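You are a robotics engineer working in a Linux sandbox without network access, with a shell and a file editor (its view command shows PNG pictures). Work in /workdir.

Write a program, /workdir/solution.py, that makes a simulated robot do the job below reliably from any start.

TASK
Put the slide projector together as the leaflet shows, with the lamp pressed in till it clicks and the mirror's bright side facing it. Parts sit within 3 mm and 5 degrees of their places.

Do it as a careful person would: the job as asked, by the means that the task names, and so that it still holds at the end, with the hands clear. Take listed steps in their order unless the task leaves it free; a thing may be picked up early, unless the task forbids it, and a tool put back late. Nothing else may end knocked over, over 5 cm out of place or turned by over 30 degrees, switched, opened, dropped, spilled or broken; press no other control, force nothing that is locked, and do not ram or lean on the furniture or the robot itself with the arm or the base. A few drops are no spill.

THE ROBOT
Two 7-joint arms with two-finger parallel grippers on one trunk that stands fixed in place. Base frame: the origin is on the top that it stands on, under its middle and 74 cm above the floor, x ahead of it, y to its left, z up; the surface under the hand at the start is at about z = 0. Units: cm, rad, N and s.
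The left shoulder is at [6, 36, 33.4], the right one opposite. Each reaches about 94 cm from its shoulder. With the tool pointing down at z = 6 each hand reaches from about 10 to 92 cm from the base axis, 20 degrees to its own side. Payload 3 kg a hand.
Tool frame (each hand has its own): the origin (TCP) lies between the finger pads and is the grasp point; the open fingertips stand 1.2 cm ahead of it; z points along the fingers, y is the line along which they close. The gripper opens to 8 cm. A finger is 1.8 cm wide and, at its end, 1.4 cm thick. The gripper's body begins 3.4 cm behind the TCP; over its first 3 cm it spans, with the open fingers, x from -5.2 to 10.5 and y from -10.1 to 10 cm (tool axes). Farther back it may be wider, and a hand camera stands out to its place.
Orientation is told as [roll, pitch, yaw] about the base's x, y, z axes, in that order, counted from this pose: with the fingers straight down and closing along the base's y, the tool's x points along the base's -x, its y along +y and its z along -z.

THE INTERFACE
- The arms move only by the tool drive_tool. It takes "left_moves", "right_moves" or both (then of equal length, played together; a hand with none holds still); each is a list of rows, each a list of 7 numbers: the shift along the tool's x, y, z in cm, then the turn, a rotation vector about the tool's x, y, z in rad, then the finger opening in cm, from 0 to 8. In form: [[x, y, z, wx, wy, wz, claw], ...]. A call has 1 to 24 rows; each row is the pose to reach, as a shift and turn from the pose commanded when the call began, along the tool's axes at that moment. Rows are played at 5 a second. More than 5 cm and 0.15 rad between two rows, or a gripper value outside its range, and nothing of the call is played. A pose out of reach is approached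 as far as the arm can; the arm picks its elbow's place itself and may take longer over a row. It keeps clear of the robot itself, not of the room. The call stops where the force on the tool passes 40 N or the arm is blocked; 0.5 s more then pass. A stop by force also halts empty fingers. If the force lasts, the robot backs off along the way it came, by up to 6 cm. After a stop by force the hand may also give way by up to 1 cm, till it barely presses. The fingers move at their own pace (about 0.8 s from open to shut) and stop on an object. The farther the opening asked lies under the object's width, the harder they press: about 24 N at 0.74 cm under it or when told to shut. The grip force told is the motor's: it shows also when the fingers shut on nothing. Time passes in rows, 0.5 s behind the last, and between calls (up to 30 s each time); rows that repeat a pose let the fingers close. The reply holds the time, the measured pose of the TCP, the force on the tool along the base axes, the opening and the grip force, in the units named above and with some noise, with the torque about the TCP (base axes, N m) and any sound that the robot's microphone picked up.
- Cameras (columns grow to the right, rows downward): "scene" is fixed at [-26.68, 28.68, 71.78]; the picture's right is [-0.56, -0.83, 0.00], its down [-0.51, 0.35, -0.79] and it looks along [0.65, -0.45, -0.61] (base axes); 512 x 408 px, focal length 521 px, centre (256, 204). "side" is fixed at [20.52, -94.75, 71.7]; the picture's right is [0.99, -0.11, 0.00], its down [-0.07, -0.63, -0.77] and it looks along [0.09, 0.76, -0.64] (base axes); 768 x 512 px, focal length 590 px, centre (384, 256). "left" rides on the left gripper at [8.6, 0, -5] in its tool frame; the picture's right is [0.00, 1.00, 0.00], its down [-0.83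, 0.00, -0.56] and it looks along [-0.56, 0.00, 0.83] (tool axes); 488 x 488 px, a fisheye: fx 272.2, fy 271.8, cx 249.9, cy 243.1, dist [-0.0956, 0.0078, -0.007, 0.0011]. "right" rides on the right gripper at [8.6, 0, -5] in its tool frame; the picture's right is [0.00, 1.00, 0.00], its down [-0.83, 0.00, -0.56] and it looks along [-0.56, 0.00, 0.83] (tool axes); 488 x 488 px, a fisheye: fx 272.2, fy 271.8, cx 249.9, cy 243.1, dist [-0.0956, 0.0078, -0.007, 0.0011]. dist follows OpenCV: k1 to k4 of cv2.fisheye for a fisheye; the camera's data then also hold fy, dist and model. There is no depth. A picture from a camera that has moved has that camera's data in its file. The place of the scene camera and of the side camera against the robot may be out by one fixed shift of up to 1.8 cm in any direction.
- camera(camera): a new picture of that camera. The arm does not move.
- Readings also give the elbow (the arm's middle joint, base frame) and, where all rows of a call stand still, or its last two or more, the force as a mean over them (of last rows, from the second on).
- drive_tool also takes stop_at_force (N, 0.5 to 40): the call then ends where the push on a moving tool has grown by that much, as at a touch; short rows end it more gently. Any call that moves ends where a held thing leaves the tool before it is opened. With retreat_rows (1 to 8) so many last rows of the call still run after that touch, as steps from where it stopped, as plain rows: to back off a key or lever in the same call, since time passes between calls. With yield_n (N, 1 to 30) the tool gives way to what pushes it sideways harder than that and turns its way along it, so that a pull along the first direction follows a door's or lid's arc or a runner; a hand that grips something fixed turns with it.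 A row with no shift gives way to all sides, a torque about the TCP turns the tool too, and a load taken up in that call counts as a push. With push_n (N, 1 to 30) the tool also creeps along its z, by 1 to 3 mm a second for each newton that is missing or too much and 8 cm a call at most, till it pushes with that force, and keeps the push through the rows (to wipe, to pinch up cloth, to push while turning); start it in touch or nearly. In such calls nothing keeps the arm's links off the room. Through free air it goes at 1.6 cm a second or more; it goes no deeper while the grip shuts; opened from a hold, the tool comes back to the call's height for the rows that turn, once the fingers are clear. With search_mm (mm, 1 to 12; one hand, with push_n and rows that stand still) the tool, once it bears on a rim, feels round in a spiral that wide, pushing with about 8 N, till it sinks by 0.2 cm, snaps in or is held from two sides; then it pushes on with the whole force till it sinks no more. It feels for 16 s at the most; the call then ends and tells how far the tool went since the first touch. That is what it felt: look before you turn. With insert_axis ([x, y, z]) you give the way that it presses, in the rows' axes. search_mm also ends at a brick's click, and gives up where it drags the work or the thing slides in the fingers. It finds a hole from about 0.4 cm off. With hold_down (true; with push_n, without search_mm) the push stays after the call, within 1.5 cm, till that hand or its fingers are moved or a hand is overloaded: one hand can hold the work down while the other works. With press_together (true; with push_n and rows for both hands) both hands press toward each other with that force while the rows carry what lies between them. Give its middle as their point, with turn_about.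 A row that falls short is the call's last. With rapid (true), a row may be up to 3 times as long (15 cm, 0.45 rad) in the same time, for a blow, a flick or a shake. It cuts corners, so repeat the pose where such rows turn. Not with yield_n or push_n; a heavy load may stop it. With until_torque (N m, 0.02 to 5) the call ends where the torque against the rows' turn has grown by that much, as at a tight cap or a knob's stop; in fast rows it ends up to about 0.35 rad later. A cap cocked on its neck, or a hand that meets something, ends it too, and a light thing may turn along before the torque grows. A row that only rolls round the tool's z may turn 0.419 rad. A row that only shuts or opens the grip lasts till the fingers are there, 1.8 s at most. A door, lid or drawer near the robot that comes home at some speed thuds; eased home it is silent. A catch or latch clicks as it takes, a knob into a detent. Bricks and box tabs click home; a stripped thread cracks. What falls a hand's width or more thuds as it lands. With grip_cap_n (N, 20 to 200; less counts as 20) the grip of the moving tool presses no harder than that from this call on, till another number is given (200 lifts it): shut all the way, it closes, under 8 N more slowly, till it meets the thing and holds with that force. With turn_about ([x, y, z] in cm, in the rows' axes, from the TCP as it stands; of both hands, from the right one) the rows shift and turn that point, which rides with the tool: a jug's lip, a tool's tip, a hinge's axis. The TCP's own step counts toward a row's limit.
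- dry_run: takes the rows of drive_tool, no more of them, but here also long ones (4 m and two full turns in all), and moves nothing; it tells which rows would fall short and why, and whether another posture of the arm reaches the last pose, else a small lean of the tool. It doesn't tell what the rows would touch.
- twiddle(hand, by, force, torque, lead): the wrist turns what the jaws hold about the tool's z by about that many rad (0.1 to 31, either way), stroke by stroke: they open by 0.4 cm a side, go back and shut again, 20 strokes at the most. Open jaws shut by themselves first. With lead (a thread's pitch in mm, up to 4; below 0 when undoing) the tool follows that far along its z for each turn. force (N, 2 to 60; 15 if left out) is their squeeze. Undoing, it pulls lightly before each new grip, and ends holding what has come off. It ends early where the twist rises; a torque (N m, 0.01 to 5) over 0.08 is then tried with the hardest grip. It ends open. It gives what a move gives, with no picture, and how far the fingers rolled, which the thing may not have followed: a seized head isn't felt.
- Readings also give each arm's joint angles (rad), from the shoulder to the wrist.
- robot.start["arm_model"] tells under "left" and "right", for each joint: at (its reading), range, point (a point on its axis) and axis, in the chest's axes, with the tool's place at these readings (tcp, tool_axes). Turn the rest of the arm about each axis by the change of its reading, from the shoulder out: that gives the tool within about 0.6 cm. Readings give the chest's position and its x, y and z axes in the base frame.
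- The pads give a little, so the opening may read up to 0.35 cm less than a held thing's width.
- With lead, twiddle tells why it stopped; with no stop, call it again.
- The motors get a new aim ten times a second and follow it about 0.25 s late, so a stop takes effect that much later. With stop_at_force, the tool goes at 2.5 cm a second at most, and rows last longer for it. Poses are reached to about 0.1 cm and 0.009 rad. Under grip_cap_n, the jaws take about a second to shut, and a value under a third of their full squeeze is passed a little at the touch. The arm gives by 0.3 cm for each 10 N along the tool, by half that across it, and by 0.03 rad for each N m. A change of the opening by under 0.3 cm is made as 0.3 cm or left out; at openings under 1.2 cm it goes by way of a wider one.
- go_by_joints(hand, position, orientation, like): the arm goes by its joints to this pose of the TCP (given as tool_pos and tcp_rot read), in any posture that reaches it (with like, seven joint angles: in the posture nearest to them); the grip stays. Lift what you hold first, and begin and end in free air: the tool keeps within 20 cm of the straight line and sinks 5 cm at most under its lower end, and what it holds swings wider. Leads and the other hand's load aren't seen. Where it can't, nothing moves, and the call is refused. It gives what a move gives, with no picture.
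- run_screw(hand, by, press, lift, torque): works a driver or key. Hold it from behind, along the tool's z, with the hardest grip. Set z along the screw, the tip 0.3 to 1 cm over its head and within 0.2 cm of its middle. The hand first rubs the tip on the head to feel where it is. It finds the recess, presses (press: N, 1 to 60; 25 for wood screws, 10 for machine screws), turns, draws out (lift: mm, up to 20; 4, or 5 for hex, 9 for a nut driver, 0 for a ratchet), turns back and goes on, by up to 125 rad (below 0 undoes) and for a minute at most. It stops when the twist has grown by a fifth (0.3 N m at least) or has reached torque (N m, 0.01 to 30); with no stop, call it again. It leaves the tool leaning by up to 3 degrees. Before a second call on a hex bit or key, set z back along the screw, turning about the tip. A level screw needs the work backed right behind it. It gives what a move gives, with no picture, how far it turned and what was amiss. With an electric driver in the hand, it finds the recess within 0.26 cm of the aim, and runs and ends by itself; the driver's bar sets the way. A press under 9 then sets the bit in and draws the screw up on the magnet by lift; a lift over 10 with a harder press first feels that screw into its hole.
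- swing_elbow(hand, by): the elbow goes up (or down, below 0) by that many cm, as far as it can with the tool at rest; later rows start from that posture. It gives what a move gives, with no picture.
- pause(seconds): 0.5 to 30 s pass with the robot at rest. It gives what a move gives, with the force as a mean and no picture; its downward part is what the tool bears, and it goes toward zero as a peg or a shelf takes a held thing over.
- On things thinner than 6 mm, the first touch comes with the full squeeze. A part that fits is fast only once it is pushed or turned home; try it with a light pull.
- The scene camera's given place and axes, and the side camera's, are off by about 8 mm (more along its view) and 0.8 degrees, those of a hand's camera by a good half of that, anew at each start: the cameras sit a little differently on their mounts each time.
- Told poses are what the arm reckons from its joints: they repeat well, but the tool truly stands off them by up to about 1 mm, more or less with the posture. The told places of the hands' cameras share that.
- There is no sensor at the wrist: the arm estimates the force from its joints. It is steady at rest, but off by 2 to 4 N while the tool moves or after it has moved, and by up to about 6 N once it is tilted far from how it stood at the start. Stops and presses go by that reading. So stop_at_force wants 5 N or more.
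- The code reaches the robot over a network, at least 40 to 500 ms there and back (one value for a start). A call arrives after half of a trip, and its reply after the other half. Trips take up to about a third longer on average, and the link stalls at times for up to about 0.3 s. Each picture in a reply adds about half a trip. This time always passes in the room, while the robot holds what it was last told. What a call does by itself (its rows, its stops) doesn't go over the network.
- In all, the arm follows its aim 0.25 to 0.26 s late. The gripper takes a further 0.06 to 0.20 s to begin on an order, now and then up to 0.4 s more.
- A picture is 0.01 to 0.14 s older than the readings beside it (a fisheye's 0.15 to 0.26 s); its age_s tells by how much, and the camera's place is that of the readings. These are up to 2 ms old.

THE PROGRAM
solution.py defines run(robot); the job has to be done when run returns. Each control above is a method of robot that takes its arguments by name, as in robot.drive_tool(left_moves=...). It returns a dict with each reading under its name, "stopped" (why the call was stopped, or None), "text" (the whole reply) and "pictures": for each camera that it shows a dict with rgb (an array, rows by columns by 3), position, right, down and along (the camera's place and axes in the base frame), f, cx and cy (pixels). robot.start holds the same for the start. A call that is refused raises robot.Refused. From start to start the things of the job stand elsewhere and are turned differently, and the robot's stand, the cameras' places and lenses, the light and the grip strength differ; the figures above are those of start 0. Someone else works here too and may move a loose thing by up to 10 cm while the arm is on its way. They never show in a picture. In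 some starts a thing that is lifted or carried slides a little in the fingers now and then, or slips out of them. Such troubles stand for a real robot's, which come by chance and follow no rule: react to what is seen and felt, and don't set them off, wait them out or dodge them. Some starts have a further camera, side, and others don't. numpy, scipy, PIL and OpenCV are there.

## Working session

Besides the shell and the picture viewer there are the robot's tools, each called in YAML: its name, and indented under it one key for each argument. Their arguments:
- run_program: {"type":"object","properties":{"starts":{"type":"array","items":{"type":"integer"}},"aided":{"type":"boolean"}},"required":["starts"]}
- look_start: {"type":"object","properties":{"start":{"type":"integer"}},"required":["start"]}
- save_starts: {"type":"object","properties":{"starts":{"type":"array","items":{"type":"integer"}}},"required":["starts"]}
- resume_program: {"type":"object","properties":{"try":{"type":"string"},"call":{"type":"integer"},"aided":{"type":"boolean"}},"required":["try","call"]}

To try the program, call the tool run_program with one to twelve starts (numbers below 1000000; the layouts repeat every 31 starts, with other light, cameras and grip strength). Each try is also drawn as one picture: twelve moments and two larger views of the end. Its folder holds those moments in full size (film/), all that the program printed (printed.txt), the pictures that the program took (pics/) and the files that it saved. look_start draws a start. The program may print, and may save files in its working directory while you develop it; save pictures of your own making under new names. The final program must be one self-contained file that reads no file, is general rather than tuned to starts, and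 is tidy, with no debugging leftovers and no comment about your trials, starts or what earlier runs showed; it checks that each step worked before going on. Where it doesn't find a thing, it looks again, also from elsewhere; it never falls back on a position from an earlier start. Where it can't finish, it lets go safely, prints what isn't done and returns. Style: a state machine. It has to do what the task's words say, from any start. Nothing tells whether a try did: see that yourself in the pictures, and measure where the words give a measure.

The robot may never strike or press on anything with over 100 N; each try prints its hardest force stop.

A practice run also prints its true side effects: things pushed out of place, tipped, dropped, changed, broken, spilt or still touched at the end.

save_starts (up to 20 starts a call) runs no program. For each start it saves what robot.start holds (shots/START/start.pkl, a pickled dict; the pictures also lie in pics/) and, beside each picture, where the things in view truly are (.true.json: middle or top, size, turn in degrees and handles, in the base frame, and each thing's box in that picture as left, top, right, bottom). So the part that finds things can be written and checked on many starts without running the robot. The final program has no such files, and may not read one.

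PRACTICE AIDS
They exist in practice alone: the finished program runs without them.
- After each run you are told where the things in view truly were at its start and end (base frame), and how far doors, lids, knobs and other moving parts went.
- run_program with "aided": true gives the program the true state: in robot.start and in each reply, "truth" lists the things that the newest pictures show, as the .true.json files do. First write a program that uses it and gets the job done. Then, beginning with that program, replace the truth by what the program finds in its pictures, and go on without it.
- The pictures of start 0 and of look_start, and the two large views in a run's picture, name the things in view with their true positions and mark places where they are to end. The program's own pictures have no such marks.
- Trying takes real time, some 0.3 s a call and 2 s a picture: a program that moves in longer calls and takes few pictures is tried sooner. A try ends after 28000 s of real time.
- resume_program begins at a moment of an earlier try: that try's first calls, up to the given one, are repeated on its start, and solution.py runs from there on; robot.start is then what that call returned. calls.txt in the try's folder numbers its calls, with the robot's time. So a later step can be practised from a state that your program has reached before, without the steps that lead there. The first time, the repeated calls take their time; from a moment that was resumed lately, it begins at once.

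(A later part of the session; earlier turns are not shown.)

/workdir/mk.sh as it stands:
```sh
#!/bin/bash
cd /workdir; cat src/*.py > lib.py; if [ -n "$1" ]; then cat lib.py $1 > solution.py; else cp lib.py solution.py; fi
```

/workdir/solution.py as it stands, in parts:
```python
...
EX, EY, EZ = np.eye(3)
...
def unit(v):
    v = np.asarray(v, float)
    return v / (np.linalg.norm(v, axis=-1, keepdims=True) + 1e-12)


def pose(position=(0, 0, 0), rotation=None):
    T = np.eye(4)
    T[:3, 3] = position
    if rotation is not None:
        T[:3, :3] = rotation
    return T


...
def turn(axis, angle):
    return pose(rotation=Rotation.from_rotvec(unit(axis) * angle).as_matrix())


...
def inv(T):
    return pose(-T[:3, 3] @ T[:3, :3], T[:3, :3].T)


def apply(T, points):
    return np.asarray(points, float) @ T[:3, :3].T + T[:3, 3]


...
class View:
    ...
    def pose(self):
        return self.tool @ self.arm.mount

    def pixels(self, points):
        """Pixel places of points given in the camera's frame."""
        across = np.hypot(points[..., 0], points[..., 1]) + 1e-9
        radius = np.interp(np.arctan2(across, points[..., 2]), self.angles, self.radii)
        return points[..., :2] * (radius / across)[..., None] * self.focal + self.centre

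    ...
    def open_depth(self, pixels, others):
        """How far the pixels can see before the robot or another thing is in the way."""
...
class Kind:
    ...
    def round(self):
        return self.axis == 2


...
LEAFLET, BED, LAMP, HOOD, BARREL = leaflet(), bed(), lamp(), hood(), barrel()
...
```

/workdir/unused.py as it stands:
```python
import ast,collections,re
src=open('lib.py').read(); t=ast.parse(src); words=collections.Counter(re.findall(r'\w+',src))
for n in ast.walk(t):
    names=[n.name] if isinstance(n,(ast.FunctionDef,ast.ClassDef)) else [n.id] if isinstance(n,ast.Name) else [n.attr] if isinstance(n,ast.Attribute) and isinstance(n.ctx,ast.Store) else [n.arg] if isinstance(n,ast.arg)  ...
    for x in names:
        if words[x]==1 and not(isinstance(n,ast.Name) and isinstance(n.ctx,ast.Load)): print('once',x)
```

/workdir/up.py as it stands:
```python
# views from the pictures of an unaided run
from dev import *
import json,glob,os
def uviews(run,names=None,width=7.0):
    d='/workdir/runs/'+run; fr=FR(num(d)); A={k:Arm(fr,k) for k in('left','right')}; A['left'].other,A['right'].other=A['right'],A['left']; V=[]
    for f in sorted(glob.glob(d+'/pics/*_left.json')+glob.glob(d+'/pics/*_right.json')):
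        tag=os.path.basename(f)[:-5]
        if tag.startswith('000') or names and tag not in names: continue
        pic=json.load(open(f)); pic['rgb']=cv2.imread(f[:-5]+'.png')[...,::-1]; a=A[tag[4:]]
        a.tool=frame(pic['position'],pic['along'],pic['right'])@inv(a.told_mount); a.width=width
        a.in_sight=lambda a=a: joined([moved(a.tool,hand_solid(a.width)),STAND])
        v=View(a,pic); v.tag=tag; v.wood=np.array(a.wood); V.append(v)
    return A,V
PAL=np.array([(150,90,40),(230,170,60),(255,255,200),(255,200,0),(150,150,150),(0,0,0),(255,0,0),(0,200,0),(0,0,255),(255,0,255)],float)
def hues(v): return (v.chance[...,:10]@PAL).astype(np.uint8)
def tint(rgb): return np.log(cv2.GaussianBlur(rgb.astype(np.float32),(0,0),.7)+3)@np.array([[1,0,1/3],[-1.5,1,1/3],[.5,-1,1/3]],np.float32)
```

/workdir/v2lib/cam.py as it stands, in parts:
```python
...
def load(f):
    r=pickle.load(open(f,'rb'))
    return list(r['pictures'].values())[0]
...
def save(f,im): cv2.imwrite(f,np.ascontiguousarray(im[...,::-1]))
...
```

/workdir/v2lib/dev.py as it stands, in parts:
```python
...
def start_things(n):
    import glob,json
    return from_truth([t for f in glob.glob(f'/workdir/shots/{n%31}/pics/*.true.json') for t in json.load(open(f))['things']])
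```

View /workdir/view/sheet.png

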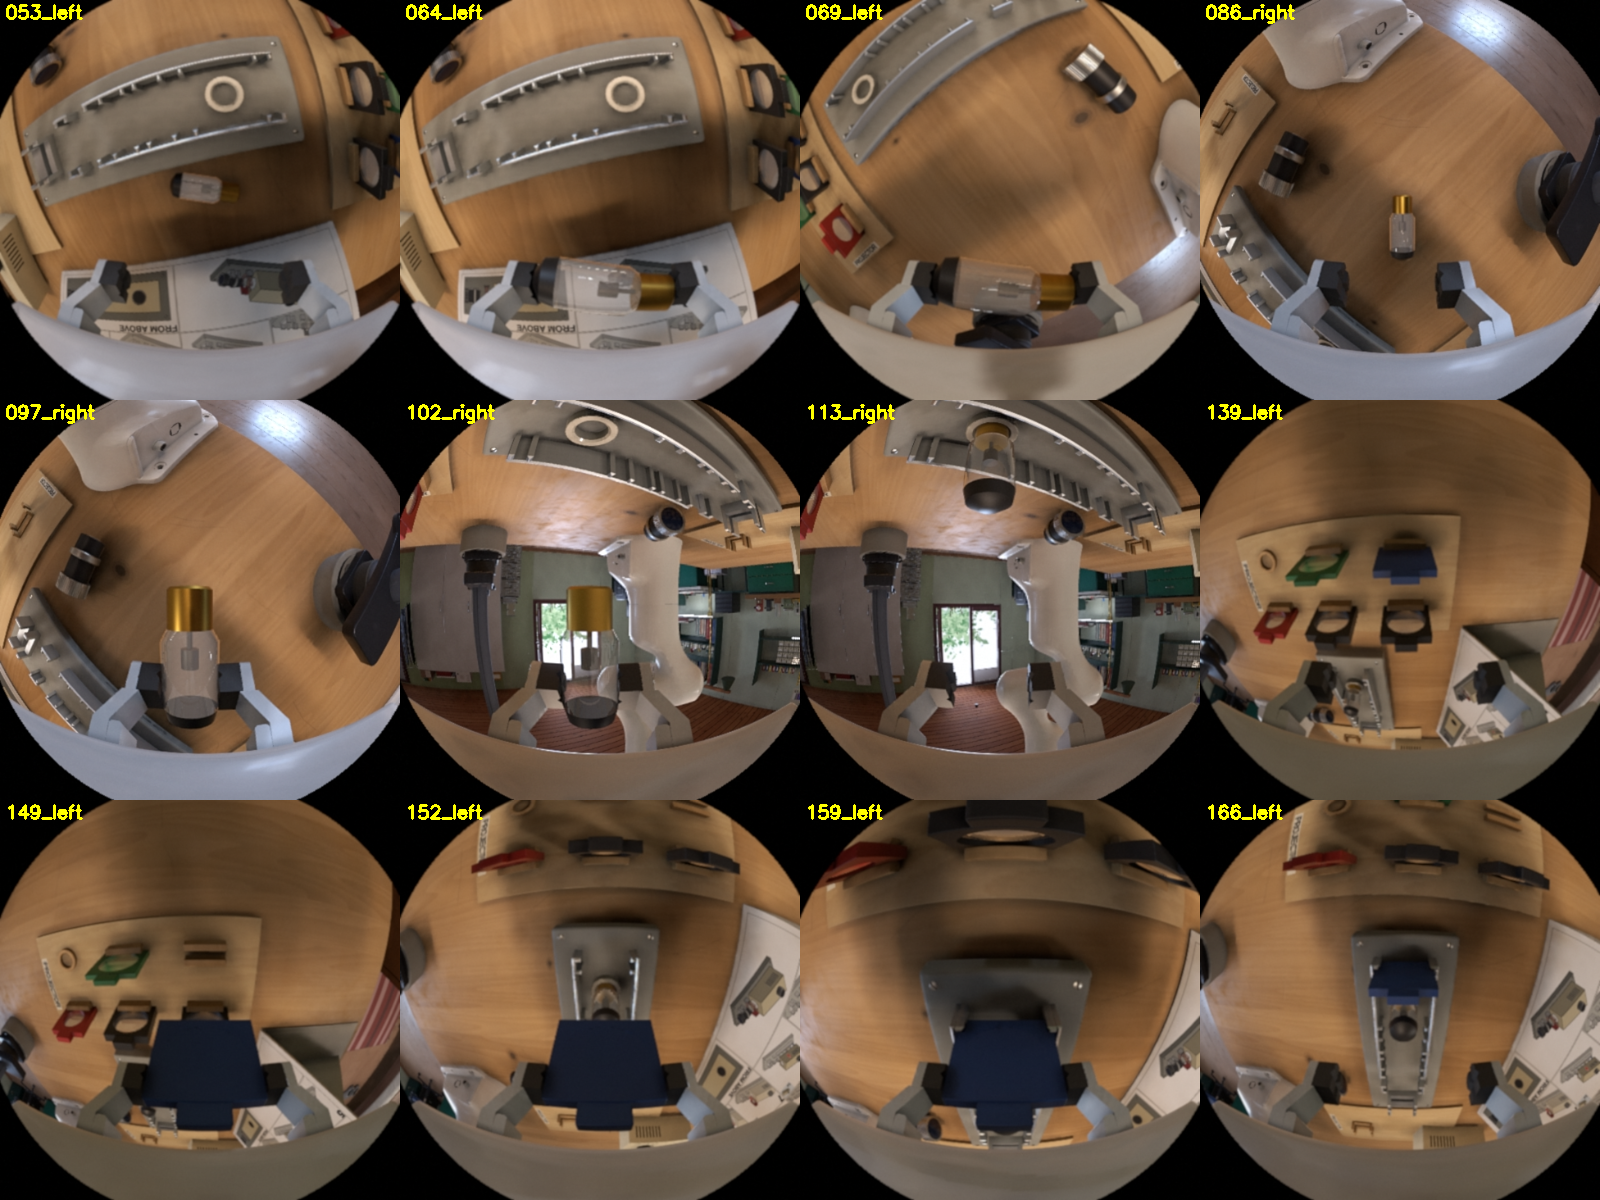

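```bash
cd /workdir && ./mk.sh && python unused.py; awk 'length>120' solution.py | wc -l; md5sum solution.py; python - <<'E'
import pickle, numpy as np
np.set_printoptions(precision=3,suppress=True)
Q=[q for q in pickle.load(open('cols2.pkl','rb')) if np.isfinite(q['true'][0])]
for k in(0,1):
    Q.sort(key=lambda q:q['true'][k]); print([(q['n'],q['side'],q['true'][:2].round(3).tolist()) for q in Q[:3]+Q[-3:]])
E
```

```text
0
d11693e71ba1e5ee0fe1906b02b5e4df  solution.py
[(128, 'left', [0.026, 0.34]), (171, 'right', [0.042, 0.406]), (131, 'left', [0.055, 0.372]), (132, 'left', [0.17, 0.479]), (248, 'left', [0.17, 0.497]), (180, 'right', [0.186, 0.49])]
[(128, 'left', [0.026, 0.34]), (118, 'right', [0.073, 0.363]), (5, 'right', [0.059, 0.363]), (180, 'right', [0.186, 0.49]), (103, 'right', [0.121, 0.491]), (248, 'left', [0.17, 0.497])]
```

run_program:
  starts: [180,128]
  aided: true

```text
start 180: the program ran to its end; ended at 612 s after 320 calls; force stops 0; side effects: none; picture: runs/052_start180/film.png
truly, at the start (base frame, cm): lamp mirror middle [41.1, 5.9, 4.3], turned -92.0 degrees; condenser lens middle [40.8, -2.1, 4.3], turned -92.0 degrees; heat filter middle [32.1, 6.2, 4.3], turned -92.0 degrees; condenser lens middle [31.8, -1.8, 4.3], turned -92.0 degrees; slide carrier middle [22.8, -1.5, 4.3], turned -92.0 degrees; lens barrel middle [16.7, -47.4, 2.6], turned -68.0 degrees; lamp hood middle [42.2, -58.5, 5.8], turned -76.0 degrees; projector lamp middle [18.4, 14.9, 1.3], turned 126.0 degrees; projector leaflet middle [60.8, -26.1, 13.3], turned -88.0 degrees; projector hood board middle [30.9, -55.4, 1.7], turned -81.0 degrees; projector bed middle [33.7, -25.0, 2.9], turned -90.0 degrees; projector glass board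 middle [31.9, 2.2, 1.1], turned -92.0 degrees
truly, at the end (base frame, cm): lamp mirror middle [33.7, -12.8, 5.9], turned -90.0 degrees; condenser lens middle [33.7, -20.2, 5.9], turned -90.0 degrees; heat filter middle [33.7, -23.7, 5.9], turned -90.0 degrees; condenser lens middle [33.7, -27.2, 5.9], turned -90.0 degrees; slide carrier middle [33.7, -31.2, 5.9], turned -90.0 degrees; lens barrel middle [33.8, -36.9, 5.4], turned -90.0 degrees; lamp hood middle [33.8, -20.1, 7.5], turned -90.0 degrees; projector lamp middle [33.7, -16.4, 5.8], turned -85.0 degrees
lamp: fitted
mirror: it lies otherwise than planned for
mirror: fitted
condenser: fitted
condenser: fitted
heat filter: fitted
hood: fitted
slide carrier: fitted
lens barrel: fitted
The projector is assembled.

start 128: the program ran to its end; ended at 785 s after 388 calls; force stops 0; side effects: none; picture: runs/052_start128/film.png
truly, at the start (base frame, cm): lamp mirror middle [42.7, 16.5, 4.3], turned -90.0 degrees; condenser lens middle [42.7, 8.5, 4.3], turned -90.0 degrees; heat filter middle [33.7, 16.5, 4.3], turned -90.0 degrees; condenser lens middle [33.7, 8.5, 4.3], turned -90.0 degrees; slide carrier middle [24.7, 8.5, 4.3], turned -90.0 degrees; lens barrel middle [17.2, -50.8, 2.7], turned -177.0 degrees; lamp hood middle [38.5, -40.4, 5.9], turned 171.0 degrees; projector lamp middle [52.1, 7.9, 1.3], turned -69.0 degrees; projector leaflet middle [60.2, -15.0, 13.3], turned -90.0 degrees; projector hood board middle [32.6, -44.7, 1.7], turned -86.0 degrees; projector bed middle [33.7, -15.0, 2.9], turned -90.0 degrees; record player platter middle [98.5, 36.0, 12.7], turned to -0.0 degrees (shut 0.0, open 360.0); projector glass board middle [33.7, 12.5, 1.1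], turned -90.0 degrees
truly, at the end (base frame, cm): lamp mirror middle [33.7, -2.8, 5.9], turned -90.0 degrees; condenser lens middle [33.7, -10.2, 5.9], turned -90.0 degrees; heat filter middle [33.7, -13.7, 5.9], turned -90.0 degrees; condenser lens middle [33.7, -17.2, 5.9], turned -90.0 degrees; slide carrier middle [33.7, -21.2, 5.9], turned -90.0 degrees; lens barrel middle [33.7, -26.9, 5.4], turned -90.0 degrees; lamp hood middle [33.7, -10.1, 7.5], turned -90.0 degrees; projector lamp middle [33.7, -6.4, 5.8], turned 152.0 degrees
truly, parts that move: record player platter turns from 0 (shut) to 360 (open) degrees: -0 at the start, -0 to -0 on the way, -0 at the end
lamp: it hung badly and was laid down
lamp: fitted
mirror: it lies otherwise than planned for
mirror: fitted
condenser: fitted
condenser: fitted
heat filter: fitted
hood: fitted
slide carrier: fitted
lens barrel: fitted
The projector is assembled.
```

```bash
cd /workdir && cp solution.py final_v4.py && rm -rf src_v4 && cp -r src src_v4 && md5sum solution.py
```

```text
d11693e71ba1e5ee0fe1906b02b5e4df  solution.py
```

run_program:
  starts: [187,188,189,190,191,192,193,194,195,196,197,198]

```text
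start 187: the program ran to its end; ended at 562 s after 319 calls; force stops 0; side effects: none; picture: runs/053_start187/film.png
truly, at the start (base frame, cm): lamp mirror middle [41.8, 17.5, 4.3], turned -88.0 degrees; condenser lens middle [42.0, 9.5, 4.3], turned -88.0 degrees; heat filter middle [32.8, 17.2, 4.3], turned -88.0 degrees; condenser lens middle [33.0, 9.2, 4.3], turned -88.0 degrees; slide carrier middle [24.1, 8.9, 4.3], turned -88.0 degrees; lens barrel middle [26.9, -36.5, 2.9], turned 102.0 degrees; lamp hood middle [42.0, -50.5, 5.8], turned 169.0 degrees; projector lamp middle [17.5, 7.2, 2.0], turned -176.0 degrees; projector leaflet middle [60.4, -14.3, 13.3], turned -92.0 degrees; projector glass board middle [32.9, 13.2, 1.1], turned -88.0 degrees; projector bed middle [33.7, -15.0, 2.9], turned -90.0 degrees; projector hood board middle [31.2, -44.2, 1.7], turned -92.0 degrees
truly, at the end (base frame, cm): lamp mirror middle [33.7, -2.8, 5.9], turned -90.0 degrees; condenser lens middle [33.7, -10.2, 5.9], turned -90.0 degrees; heat filter middle [33.7, -13.7, 5.9], turned -90.0 degrees; condenser lens middle [33.7, -17.2, 5.9], turned -90.0 degrees; slide carrier middle [33.7, -21.2, 5.9], turned -90.0 degrees; lens barrel middle [33.8, -26.9, 5.4], turned -90.0 degrees; lamp hood middle [33.7, -10.1, 7.5], turned -90.0 degrees; projector lamp middle [33.7, -6.4, 5.8], turned 22.0 degrees
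lamp: fitted
mirror: fitted
condenser: fitted
condenser: fitted
heat filter: fitted
hood: fitted
slide carrier: fitted
lens barrel: fitted
The projector is assembled.

start 188: the program ran to its end; ended at 861 s after 407 calls; force stops 0; side effects: none; picture: runs/053_start188/film.png
truly, at the start (base frame, cm): lamp mirror middle [40.0, 7.2, 4.3], turned -88.0 degrees; condenser lens middle [40.3, -0.8, 4.3], turned -88.0 degrees; heat filter middle [31.0, 6.8, 4.3], turned -88.0 degrees; condenser lens middle [31.3, -1.1, 4.3], turned -88.0 degrees; slide carrier middle [22.3, -1.5, 4.3], turned -88.0 degrees; lens barrel middle [19.2, -32.3, 2.1], turned 46.0 degrees; lamp hood middle [41.4, -65.9, 5.8], turned -60.0 degrees; projector lamp middle [17.0, 23.6, 1.3], turned -72.0 degrees; projector leaflet middle [60.1, -26.9, 13.3], turned -90.0 degrees; projector glass board middle [31.2, 2.8, 1.1], turned -88.0 degrees; projector bed middle [33.7, -25.0, 2.9], turned -90.0 degrees
truly, at the end (base frame, cm): lamp mirror middle [33.7, -12.8, 5.9], turned -90.0 degrees; condenser lens middle [33.7, -27.2, 5.9], turned -90.0 degrees; heat filter middle [33.7, -23.7, 5.9], turned -90.0 degrees; condenser lens middle [33.7, -20.2, 5.9], turned -90.0 degrees; slide carrier middle [33.7, -31.2, 5.9], turned -90.0 degrees; lens barrel middle [33.7, -36.9, 5.4], turned -90.0 degrees; lamp hood middle [33.7, -20.1, 7.5], turned -90.0 degrees; projector lamp middle [33.7, -16.4, 5.8], turned 3.0 degrees
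truly, parts that move: record player platter turns from 0 (shut) to 360 (open) degrees: -0 at the start, -0 to -0 on the way, -0 at the end
lamp: the jaws missed it
lamp: fitted
mirror: it lies otherwise than planned for
mirror: fitted
condenser: fitted
condenser: fitted
heat filter: fitted
hood: fitted
slide carrier: fitted
lens barrel: fitted
The projector is assembled.

start 189: the program ran to its end; ended at 645 s after 358 calls; force stops 0; side effects: none; picture: runs/053_start189/film.png
truly, at the start (base frame, cm): lamp mirror middle [42.7, 6.5, 4.3], turned -90.0 degrees; condenser lens middle [42.7, -1.5, 4.3], turned -90.0 degrees; heat filter middle [33.7, 6.5, 4.3], turned -90.0 degrees; condenser lens middle [33.7, -1.5, 4.3], turned -90.0 degrees; slide carrier middle [24.7, -1.5, 4.3], turned -90.0 degrees; lens barrel middle [20.4, -35.9, 2.1], turned -121.0 degrees; lamp hood middle [49.3, -53.9, 5.8], turned 168.0 degrees; projector lamp middle [30.1, 13.4, 1.3], turned 101.0 degrees; projector hood board middle [33.4, -53.8, 1.7], turned -93.0 degrees; projector leaflet middle [61.6, -23.2, 13.3], turned -90.0 degrees; projector glass board middle [33.7, 2.5, 1.1], turned -90.0 degrees; projector bed middle [33.7, -25.0, 2.9], turned -90.0 degrees
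truly, at the end (base frame, cm): lamp mirror middle [33.7, -12.8, 5.9], turned -90.0 degrees; condenser lens middle [33.7, -20.2, 5.9], turned -90.0 degrees; heat filter middle [33.6, -23.7, 5.9], turned -90.0 degrees; condenser lens middle [33.7, -27.2, 5.9], turned -90.0 degrees; slide carrier middle [33.7, -31.2, 5.9], turned -90.0 degrees; lens barrel middle [33.8, -36.9, 5.4], turned -90.0 degrees; lamp hood middle [33.7, -20.0, 7.5], turned -90.0 degrees; projector lamp middle [33.7, -16.4, 5.8], turned 2.0 degrees
truly, parts that move: record player platter turns from 0 (shut) to 360 (open) degrees: -0 at the start, -0 to -0 on the way, -0 at the end
lamp: fitted
mirror: fitted
condenser: fitted
condenser: fitted
heat filter: fitted
hood: fitted
slide carrier: fitted
lens barrel: it does not go in
lens barrel: it does not go in
lens barrel: fitted
The projector is assembled.

start 190: the program ran to its end; ended at 638 s after 361 calls; force stops 0; side effects: none; picture: runs/053_start190/film.png
truly, at the start (base frame, cm): lamp mirror middle [42.7, 16.5, 4.3], turned -90.0 degrees; condenser lens middle [42.7, 8.5, 4.3], turned -90.0 degrees; heat filter middle [33.7, 16.5, 4.3], turned -90.0 degrees; condenser lens middle [33.7, 8.5, 4.3], turned -90.0 degrees; slide carrier middle [24.7, 8.5, 4.3], turned -90.0 degrees; lens barrel middle [17.2, -50.8, 2.7], turned -177.0 degrees; lamp hood middle [38.4, -40.4, 5.9], turned 171.0 degrees; projector lamp middle [52.1, 7.8, 1.3], turned -69.0 degrees; projector leaflet middle [60.2, -15.0, 13.3], turned -90.0 degrees; record player platter middle [98.5, 36.0, 12.7], turned to -0.0 degrees (shut 0.0, open 360.0); projector glass board middle [33.7, 12.5, 1.1], turned -90.0 degrees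; projector hood board middle [32.6, -44.7, 1.7], turned -86.0 degrees; projector bed middle [33.7, -15.0, 2.9], turned -90.0 degrees; record player middle [103.0, 36.0, 10.3], turned 0.0 degrees
truly, at the end (base frame, cm): lamp mirror middle [33.7, -2.8, 5.9], turned -90.0 degrees; condenser lens middle [33.7, -10.2, 5.9], turned -90.0 degrees; heat filter middle [33.7, -13.7, 5.9], turned -90.0 degrees; condenser lens middle [33.7, -17.2, 5.9], turned -90.0 degrees; slide carrier middle [33.6, -21.2, 5.9], turned -90.0 degrees; lens barrel middle [33.7, -26.9, 5.4], turned -90.0 degrees; lamp hood middle [33.7, -10.2, 7.5], turned -90.0 degrees; projector lamp middle [33.7, -6.4, 5.8], turned 67.0 degrees
truly, parts that move: record player platter turns from 0 (shut) to 360 (open) degrees: -0 at the start, -0 to -0 on the way, -0 at the end
lamp: it hung badly and was laid down
lamp: fitted
mirror: fitted
condenser: fitted
condenser: fitted
heat filter: fitted
hood: fitted
slide carrier: fitted
lens barrel: fitted
The projector is assembled.

start 191: the program ran to its end; ended at 586 s after 321 calls; force stops 0; side effects: none; picture: runs/053_start191/film.png
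truly, at the start (base frame, cm): lamp mirror middle [41.9, 6.5, 4.3], turned -88.0 degrees; condenser lens middle [42.1, -1.5, 4.3], turned -88.0 degrees; heat filter middle [32.9, 6.2, 4.3], turned -88.0 degrees; condenser lens middle [33.1, -1.8, 4.3], turned -88.0 degrees; slide carrier middle [24.2, -2.0, 4.3], turned -88.0 degrees; lens barrel middle [20.5, -58.4, 2.9], turned 119.0 degrees; lamp hood middle [46.5, -57.2, 5.8], turned -168.0 degrees; projector lamp middle [25.6, 12.0, 1.6], turned 128.0 degrees; projector leaflet middle [61.2, -25.0, 13.3], turned -90.0 degrees; projector hood board middle [31.2, -54.0, 1.7], turned -91.0 degrees; projector bed middle [33.7, -25.0, 2.9], turned -90.0 degrees; projector glass board middle [33.0, 2.2, 1.1], turned -88.0 degrees; record player platter middle [98.5, 26.0, 12.7], turned to -0.0 degrees (shut 0.0, open 360.0)
truly, at the end (base frame, cm): lamp mirror middle [33.7, -12.8, 5.9], turned -90.0 degrees; condenser lens middle [33.7, -20.2, 5.9], turned -90.0 degrees; heat filter middle [33.8, -23.7, 5.9], turned -90.0 degrees; condenser lens middle [33.7, -27.2, 5.9], turned -90.0 degrees; slide carrier middle [33.7, -31.2, 5.9], turned -90.0 degrees; lens barrel middle [33.8, -36.9, 5.4], turned -90.0 degrees; lamp hood middle [33.8, -20.0, 7.5], turned -90.0 degrees; projector lamp middle [33.7, -16.4, 5.8], turned 6.0 degrees
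truly, parts that move: record player platter turns from 0 (shut) to 360 (open) degrees: -0 at the start, -0 to -0 on the way, -0 at the end
lamp: fitted
mirror: it lies otherwise than planned for
mirror: fitted
condenser: fitted
condenser: fitted
heat filter: fitted
hood: fitted
slide carrier: fitted
lens barrel: fitted
The projector is assembled.

start 192: the program ran to its end; ended at 502 s after 298 calls; force stops 0; side effects: none; picture: runs/053_start192/film.png
truly, at the start (base frame, cm): lamp mirror middle [42.7, 16.5, 4.3], turned -90.0 degrees; condenser lens middle [42.7, 8.5, 4.3], turned -90.0 degrees; heat filter middle [33.7, 16.5, 4.3], turned -90.0 degrees; condenser lens middle [33.7, 8.5, 4.3], turned -90.0 degrees; slide carrier middle [24.7, 8.5, 4.3], turned -90.0 degrees; lens barrel middle [33.0, -53.7, 2.9], turned -156.0 degrees; lamp hood middle [15.2, -16.6, 5.1], turned 71.0 degrees; projector lamp middle [13.0, 9.6, 1.3], turned -48.0 degrees; projector leaflet middle [60.2, -15.0, 13.3], turned -90.0 degrees; projector bed middle [33.7, -15.0, 2.9], turned -90.0 degrees; projector glass board middle [33.7, 12.5, 1.1], turned -90.0 degrees; record player platter middle [98.5, 36.0, 12.7], turned to -0.0 degrees (shut 0.0, open 360.0)
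truly, at the end (base frame, cm): lamp mirror middle [33.7, -2.8, 5.9], turned -90.0 degrees; condenser lens middle [33.7, -10.2, 5.9], turned -90.0 degrees; heat filter middle [33.7, -13.7, 5.9], turned -90.0 degrees; condenser lens middle [33.6, -17.2, 5.9], turned -90.0 degrees; slide carrier middle [33.7, -21.2, 5.9], turned -90.0 degrees; lens barrel middle [33.7, -26.8, 5.4], turned -90.0 degrees; lamp hood middle [33.7, -10.2, 7.5], turned -90.0 degrees; projector lamp middle [33.7, -6.4, 5.8], turned 157.0 degrees
truly, parts that move: record player platter turns from 0 (shut) to 360 (open) degrees: -0 at the start, -0 to -0 on the way, -0 at the end
lamp: fitted
mirror: fitted
condenser: fitted
condenser: fitted
heat filter: fitted
hood: fitted
slide carrier: fitted
lens barrel: fitted
The projector is assembled.

start 193: the program ran to its end; ended at 559 s after 302 calls; force stops 0; side effects: none; picture: runs/053_start193/film.png
truly, at the start (base frame, cm): lamp mirror middle [42.7, 16.5, 4.3], turned -90.0 degrees; condenser lens middle [42.7, 8.5, 4.3], turned -90.0 degrees; heat filter middle [33.7, 16.5, 4.3], turned -90.0 degrees; condenser lens middle [33.7, 8.5, 4.3], turned -90.0 degrees; slide carrier middle [24.7, 8.5, 4.3], turned -90.0 degrees; lens barrel middle [44.1, -25.7, 2.1], turned 90.0 degrees; lamp hood middle [44.9, -54.1, 5.8], turned -15.0 degrees; projector lamp middle [48.3, 25.2, 1.3], turned 100.0 degrees; projector leaflet middle [60.1, -14.8, 13.3], turned -91.0 degrees; projector bed middle [33.7, -15.0, 2.9], turned -90.0 degrees; projector hood board middle [31.5, -47.0, 1.7], turned -97.0 degrees; projector glass board middle [33.7, 12.5, 1.1], turned -90.0 degrees; record player platter middle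 [98.5, 36.0, 12.7], turned to -0.0 degrees (shut 0.0, open 360.0)
truly, at the end (base frame, cm): lamp mirror middle [33.7, -2.8, 5.9], turned -90.0 degrees; condenser lens middle [33.7, -10.2, 5.9], turned -90.0 degrees; heat filter middle [33.6, -13.7, 5.9], turned -90.0 degrees; condenser lens middle [33.7, -17.2, 5.9], turned -90.0 degrees; slide carrier middle [33.7, -21.2, 5.9], turned -90.0 degrees; lens barrel middle [33.7, -26.9, 5.4], turned -90.0 degrees; lamp hood middle [33.7, -10.1, 7.5], turned -90.0 degrees; projector lamp middle [33.7, -6.4, 5.8], turned -61.0 degrees
truly, parts that move: record player platter turns from 0 (shut) to 360 (open) degrees: -0 at the start, -0 to -0 on the way, -0 at the end
lamp: fitted
mirror: fitted
condenser: fitted
condenser: fitted
heat filter: fitted
hood: fitted
slide carrier: fitted
lens barrel: fitted
The projector is assembled.

start 194: the program ran to its end; ended at 690 s after 334 calls; force stops 0; side effects: none; picture: runs/053_start194/film.png
truly, at the start (base frame, cm): lamp mirror middle [42.0, 16.8, 4.3], turned -88.0 degrees; condenser lens middle [42.2, 8.8, 4.3], turned -88.0 degrees; heat filter middle [33.0, 16.5, 4.3], turned -88.0 degrees; condenser lens middle [33.3, 8.5, 4.3], turned -88.0 degrees; slide carrier middle [24.3, 8.3, 4.3], turned -88.0 degrees; lens barrel middle [16.1, -20.7, 2.1], turned -172.0 degrees; lamp hood middle [39.6, -49.6, 5.9], turned -54.0 degrees; projector lamp middle [42.7, 26.4, 1.3], turned 171.0 degrees; projector leaflet middle [61.0, -15.7, 13.3], turned -90.0 degrees; projector glass board middle [33.1, 12.5, 1.1], turned -88.0 degrees; projector bed middle [33.7, -15.0, 2.9], turned -90.0 degrees
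truly, at the end (base frame, cm): lamp mirror middle [33.7, -2.8, 5.9], turned -90.0 degrees; condenser lens middle [33.7, -10.2, 5.9], turned -90.0 degrees; heat filter middle [33.7, -13.7, 5.9], turned -90.0 degrees; condenser lens middle [33.6, -17.2, 5.9], turned -90.0 degrees; slide carrier middle [33.6, -21.2, 5.9], turned -90.0 degrees; lens barrel middle [33.6, -26.9, 5.4], turned -90.0 degrees; lamp hood middle [33.6, -10.2, 7.5], turned -90.0 degrees; projector lamp middle [33.7, -6.4, 5.8], turned -44.0 degrees
truly, parts that move: record player platter turns from 0 (shut) to 360 (open) degrees: -0 at the start, -0 to -0 on the way, -0 at the end
lamp: fitted
mirror: fitted
condenser: fitted
condenser: fitted
heat filter: fitted
hood: fitted
slide carrier: fitted
lens barrel: fitted
The projector is assembled.

start 195: the program ran to its end; ended at 837 s after 404 calls; force stops 0; side effects: none; picture: runs/053_start195/film.png
truly, at the start (base frame, cm): lamp mirror middle [32.7, 6.5, 4.3], turned -90.0 degrees; condenser lens middle [32.7, -1.5, 4.3], turned -90.0 degrees; heat filter middle [23.7, 6.5, 4.3], turned -90.0 degrees; condenser lens middle [23.7, -1.5, 4.3], turned -90.0 degrees; slide carrier middle [14.7, -1.5, 4.3], turned -90.0 degrees; lens barrel middle [9.3, -21.5, 2.2], turned 104.0 degrees; lamp hood middle [29.7, -61.9, 5.8], turned 54.0 degrees; projector lamp middle [35.0, -9.1, 1.3], turned 20.0 degrees; projector leaflet middle [51.3, -23.1, 13.3], turned -90.0 degrees; projector hood board middle [21.8, -54.6, 1.7], turned -84.0 degrees; projector bed middle [23.7, -25.0, 2.9], turned -90.0 degrees
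truly, at the end (base frame, cm): lamp mirror middle [23.6, -12.8, 5.9], turned -90.0 degrees; condenser lens middle [23.6, -27.2, 5.9], turned 90.0 degrees; heat filter middle [23.7, -23.7, 5.9], turned 90.0 degrees; condenser lens middle [23.7, -20.2, 5.9], turned -90.0 degrees; slide carrier middle [23.7, -31.2, 5.9], turned 90.0 degrees; lens barrel middle [23.7, -36.9, 5.4], turned -90.0 degrees; lamp hood middle [23.7, -20.2, 7.5], turned -90.0 degrees; projector lamp middle [23.7, -16.4, 5.8], turned -64.0 degrees
truly, parts that move: record player platter turns from 0 (shut) to 360 (open) degrees: -0 at the start, -0 to -0 on the way, -0 at the end
lamp: fitted
mirror: fitted
condenser: fitted
condenser: fitted
heat filter: fitted
hood: fitted
slide carrier: fitted
lens barrel: fitted
The projector is assembled.

start 196: the program ran to its end; ended at 605 s after 304 calls; force stops 0; side effects: none; picture: runs/053_start196/film.png
truly, at the start (base frame, cm): lamp mirror middle [42.7, 6.5, 4.3], turned -90.0 degrees; condenser lens middle [42.7, -1.5, 4.3], turned -90.0 degrees; heat filter middle [33.7, 6.5, 4.3], turned -90.0 degrees; condenser lens middle [33.7, -1.5, 4.3], turned -90.0 degrees; slide carrier middle [24.7, -1.5, 4.3], turned -90.0 degrees; lens barrel middle [45.2, -35.9, 2.1], turned 96.0 degrees; lamp hood middle [36.7, -63.2, 5.8], turned 50.0 degrees; projector lamp middle [17.5, -13.3, 1.3], turned 59.0 degrees; projector leaflet middle [60.2, -25.0, 13.3], turned -90.0 degrees; projector bed middle [33.7, -25.0, 2.9], turned -90.0 degrees; projector hood board middle [33.1, -56.8, 1.7], turned -85.0 degrees; record player platter middle [98.5, 26.0, 12.7], turned to -0.0 degrees (shut 0.0, open 360.0);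 projector glass board middle [33.7, 2.5, 1.1], turned -90.0 degrees; record player middle [103.0, 26.0, 10.3], turned 0.0 degrees
truly, at the end (base frame, cm): lamp mirror middle [33.7, -12.8, 5.9], turned -90.0 degrees; condenser lens middle [33.7, -20.2, 5.9], turned -90.0 degrees; heat filter middle [33.7, -23.7, 5.9], turned -90.0 degrees; condenser lens middle [33.7, -27.2, 5.9], turned -90.0 degrees; slide carrier middle [33.7, -31.2, 5.9], turned -90.0 degrees; lens barrel middle [33.7, -36.9, 5.4], turned -90.0 degrees; lamp hood middle [33.7, -20.0, 7.5], turned -90.0 degrees; projector lamp middle [33.7, -16.4, 5.8], turned 0.0 degrees
truly, parts that move: record player platter turns from 0 (shut) to 360 (open) degrees: -0 at the start, -0 to -0 on the way, -0 at the end
lamp: fitted
mirror: fitted
condenser: fitted
condenser: fitted
heat filter: fitted
hood: fitted
slide carrier: fitted
lens barrel: fitted
The projector is assembled.

start 197: the program ran to its end; ended at 525 s after 321 calls; force stops 0; side effects: none; picture: runs/053_start197/film.png
truly, at the start (base frame, cm): lamp mirror middle [42.7, 6.5, 4.3], turned -90.0 degrees; condenser lens middle [42.7, -1.5, 4.3], turned -90.0 degrees; heat filter middle [33.7, 6.5, 4.3], turned -90.0 degrees; condenser lens middle [33.7, -1.5, 4.3], turned -90.0 degrees; slide carrier middle [24.7, -1.5, 4.3], turned -90.0 degrees; lens barrel middle [17.6, -61.4, 2.9], turned -6.0 degrees; lamp hood middle [42.2, -63.7, 5.8], turned -102.0 degrees; projector lamp middle [36.1, 17.2, 1.3], turned 64.0 degrees; projector glass board middle [33.7, 2.5, 1.1], turned -90.0 degrees; projector leaflet middle [60.7, -23.4, 13.3], turned -88.0 degrees; projector hood board middle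 [31.0, -57.1, 1.7], turned -87.0 degrees; projector bed middle [33.7, -25.0, 2.9], turned -90.0 degrees
truly, at the end (base frame, cm): lamp mirror middle [33.7, -12.8, 5.9], turned -90.0 degrees; condenser lens middle [33.7, -20.2, 5.9], turned -90.0 degrees; heat filter middle [33.7, -23.7, 5.9], turned -90.0 degrees; condenser lens middle [33.7, -27.2, 5.9], turned -90.0 degrees; slide carrier middle [33.7, -31.2, 5.9], turned -90.0 degrees; lens barrel middle [33.6, -36.9, 5.4], turned -90.0 degrees; lamp hood middle [33.7, -20.0, 7.5], turned -90.0 degrees; projector lamp middle [33.7, -16.4, 5.8], turned 76.0 degrees
lamp: fitted
mirror: it lies otherwise than planned for
mirror: fitted
condenser: fitted
condenser: fitted
heat filter: fitted
hood: fitted
slide carrier: fitted
lens barrel: fitted
The projector is assembled.

start 198: the program ran to its end; ended at 559 s after 329 calls; force stops 0; side effects: none; picture: runs/053_start198/film.png
truly, at the start (base frame, cm): lamp mirror middle [42.7, 16.5, 4.3], turned -90.0 degrees; condenser lens middle [42.7, 8.5, 4.3], turned -90.0 degrees; heat filter middle [33.7, 16.5, 4.3], turned -90.0 degrees; condenser lens middle [33.7, 8.5, 4.3], turned -90.0 degrees; slide carrier middle [24.7, 8.5, 4.3], turned -90.0 degrees; lens barrel middle [23.2, -38.9, 2.9], turned 170.0 degrees; lamp hood middle [45.5, -47.8, 5.8], turned 177.0 degrees; projector lamp middle [43.4, 22.5, 1.7], turned 53.0 degrees; projector leaflet middle [60.8, -15.0, 13.3], turned -90.0 degrees; record player platter middle [98.5, 36.0, 12.7], turned to -0.0 degrees (shut 0.0, open 360.0); projector glass board middle [33.7, 12.5, 1.1], turned -90.0 degrees; projector hood board middle [32.4, -46.6, 1.7], turned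 -80.0 degrees; projector bed middle [33.7, -15.0, 2.9], turned -90.0 degrees
truly, at the end (base frame, cm): lamp mirror middle [33.7, -2.8, 5.9], turned -90.0 degrees; condenser lens middle [33.7, -10.2, 5.9], turned -90.0 degrees; heat filter middle [33.7, -13.7, 5.9], turned -90.0 degrees; condenser lens middle [33.7, -17.2, 5.9], turned -90.0 degrees; slide carrier middle [33.7, -21.2, 5.9], turned -90.0 degrees; lens barrel middle [33.8, -26.9, 5.4], turned -90.0 degrees; lamp hood middle [33.7, -10.1, 7.5], turned -90.0 degrees; projector lamp middle [33.7, -6.4, 5.8], turned -56.0 degrees
truly, parts that move: record player platter turns from 0 (shut) to 360 (open) degrees: -0 at the start, -0 to -0 on the way, -0 at the end
lamp: fitted
mirror: fitted
condenser: fitted
condenser: fitted
heat filter: fitted
hood: fitted
slide carrier: fitted
lens barrel: fitted
The projector is assembled.
```

```bash
cd /workdir && md5sum solution.py runs/053_start187/solution.py runs/053_start198/solution.py && python unused.py; awk 'length>120' solution.py | wc -l; grep -nE "^(import|from) " solution.py; grep -nE "open\(|pickle|truth|start [0-9]|TODO" solution.py; grep -n "print(" solution.py; ls start0/pics; python - <<'E'
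from up import *
th=start_things(195); L=[t for t in th if t.kind is LEAFLET][0]
A,V=uviews('053_start195',None,8)
T=L.pose@turn(EY,.47); y,z=np.meshgrid(np.linspace(21,-21,1260),np.linspace(29.7,0,891)); P=apply(T,np.stack([0*y,y,z],-1))
best=np.zeros(y.shape); out=np.zeros(y.shape+(3,),np.uint8)
def score(v):
    loc=apply(inv(v.pose),P[::30,::30].reshape(-1,3)); d=np.linalg.norm(loc,axis=1); f=np.maximum(unit(v.pose[:3,3]-P[::30,::30].reshape(-1,3))@-T[:3,0],0)
    return np.mean((v.open_depth(v.pixels(loc),[])>d)*f/d**2)
v=max(V,key=score); print(v.tag)
px=v.pixels(apply(inv(v.pose),P)).astype(np.float32); out=cv2.remap(v.rgb,px,None,cv2.INTER_CUBIC).clip(0,255).astype(np.uint8)
save('view/leaf.png',out)
E
```

```text
d11693e71ba1e5ee0fe1906b02b5e4df  solution.py
d11693e71ba1e5ee0fe1906b02b5e4df  runs/053_start187/solution.py
d11693e71ba1e5ee0fe1906b02b5e4df  runs/053_start198/solution.py
0
2:import collections
3:import contextlib
4:import dataclasses
5:import functools
6:import heapq
7:import itertools
8:import math
10:import cv2
11:import numpy as np
12:from scipy import ndimage
13:from scipy.spatial.transform import Rotation
1529:                print(f'{self.kind.name if self.bed else "survey"}: {trouble}')
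1934:        print(f'{self.kind.name}: fitted')
1963:        print('The projector is assembled.')
1974:        print('Not done:', ', '.join(kind.name for (kind, _), part in zip(STEPS, self.fitted) if not part))
000_left.json
000_left.png
000_right.json
000_right.png
000_scene.json
000_scene.png
000_side.json
000_side.png
022_right
```

View /workdir/view/leaf.png

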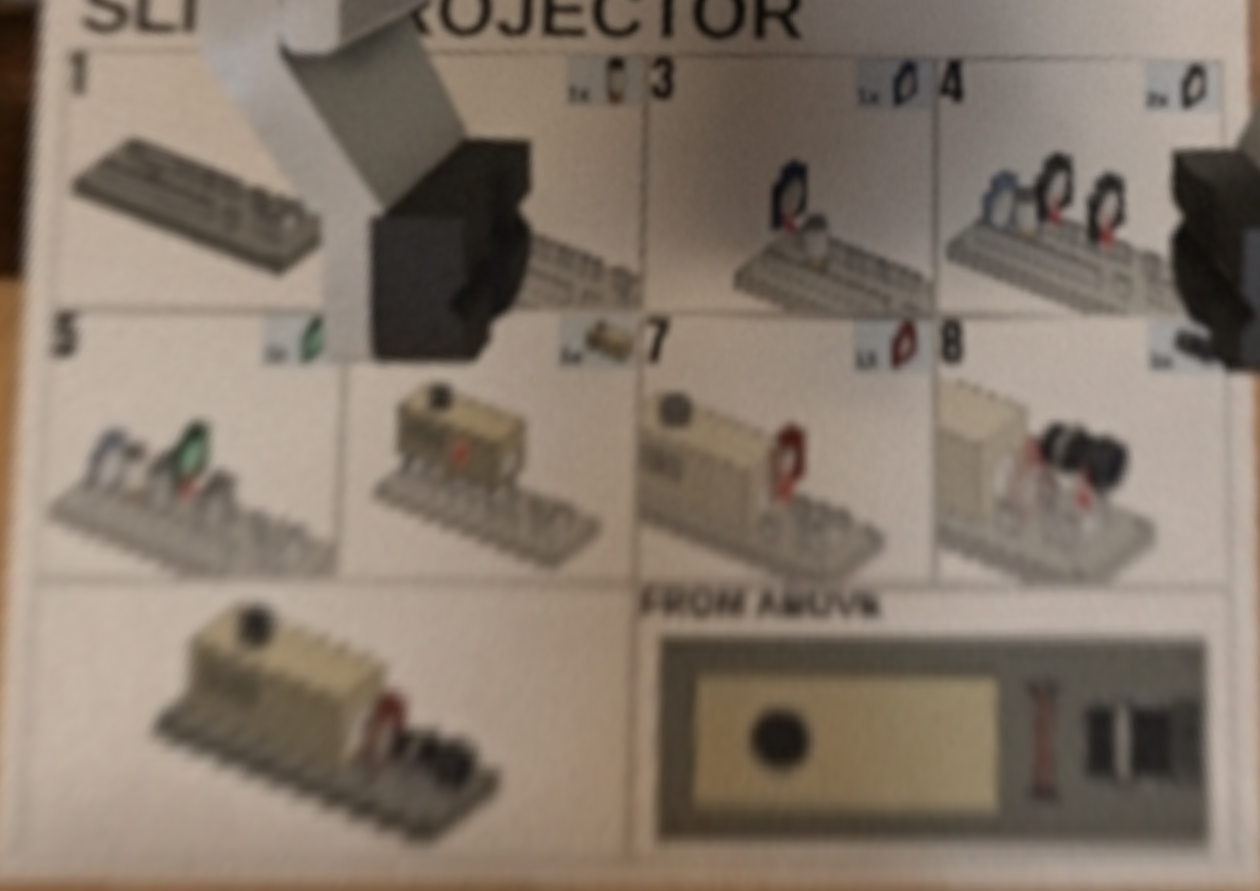

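View /workdir/runs/053_start195/film.png

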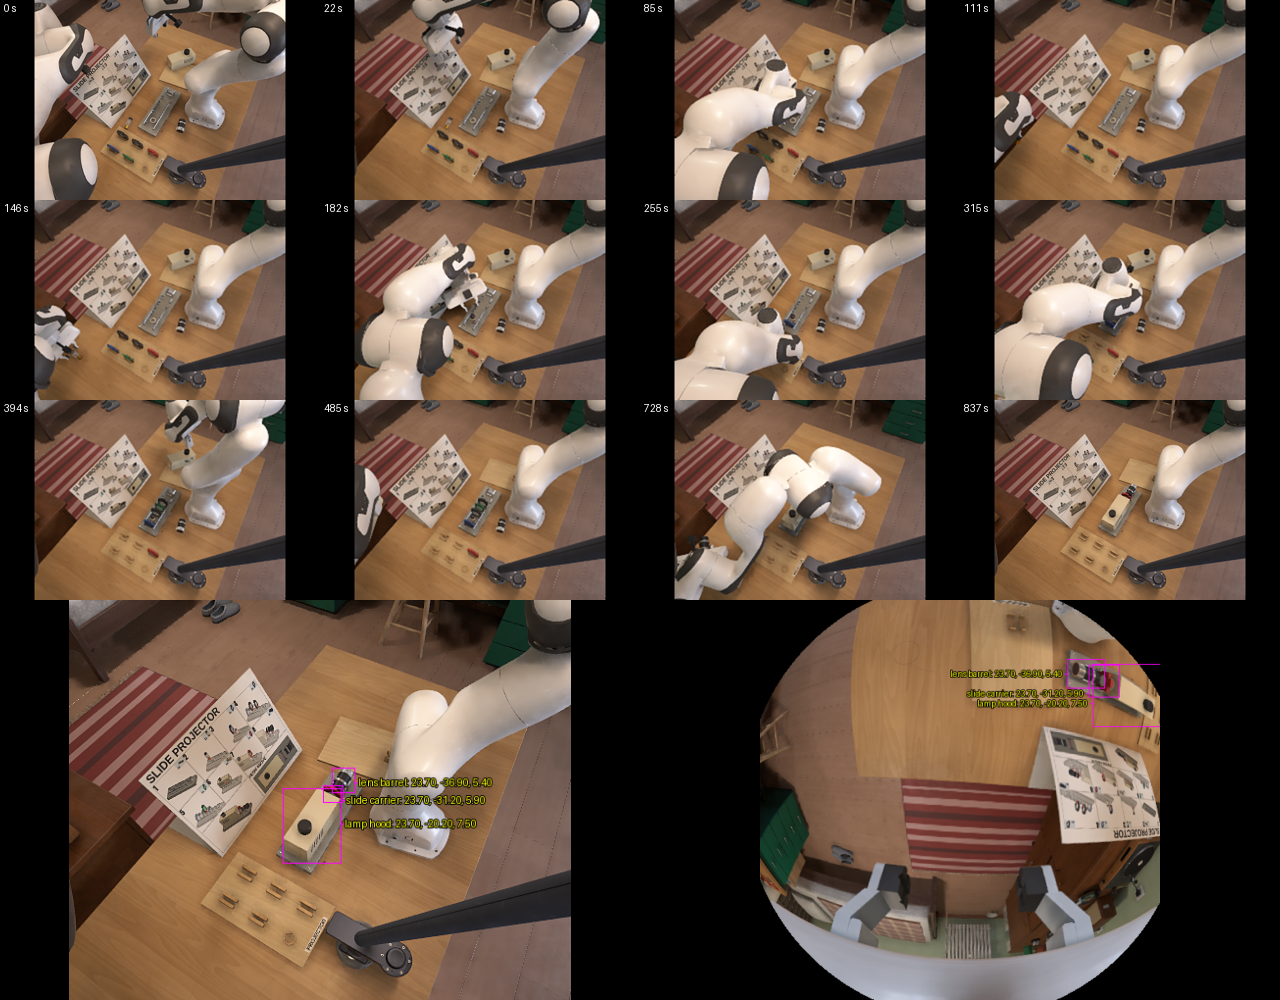

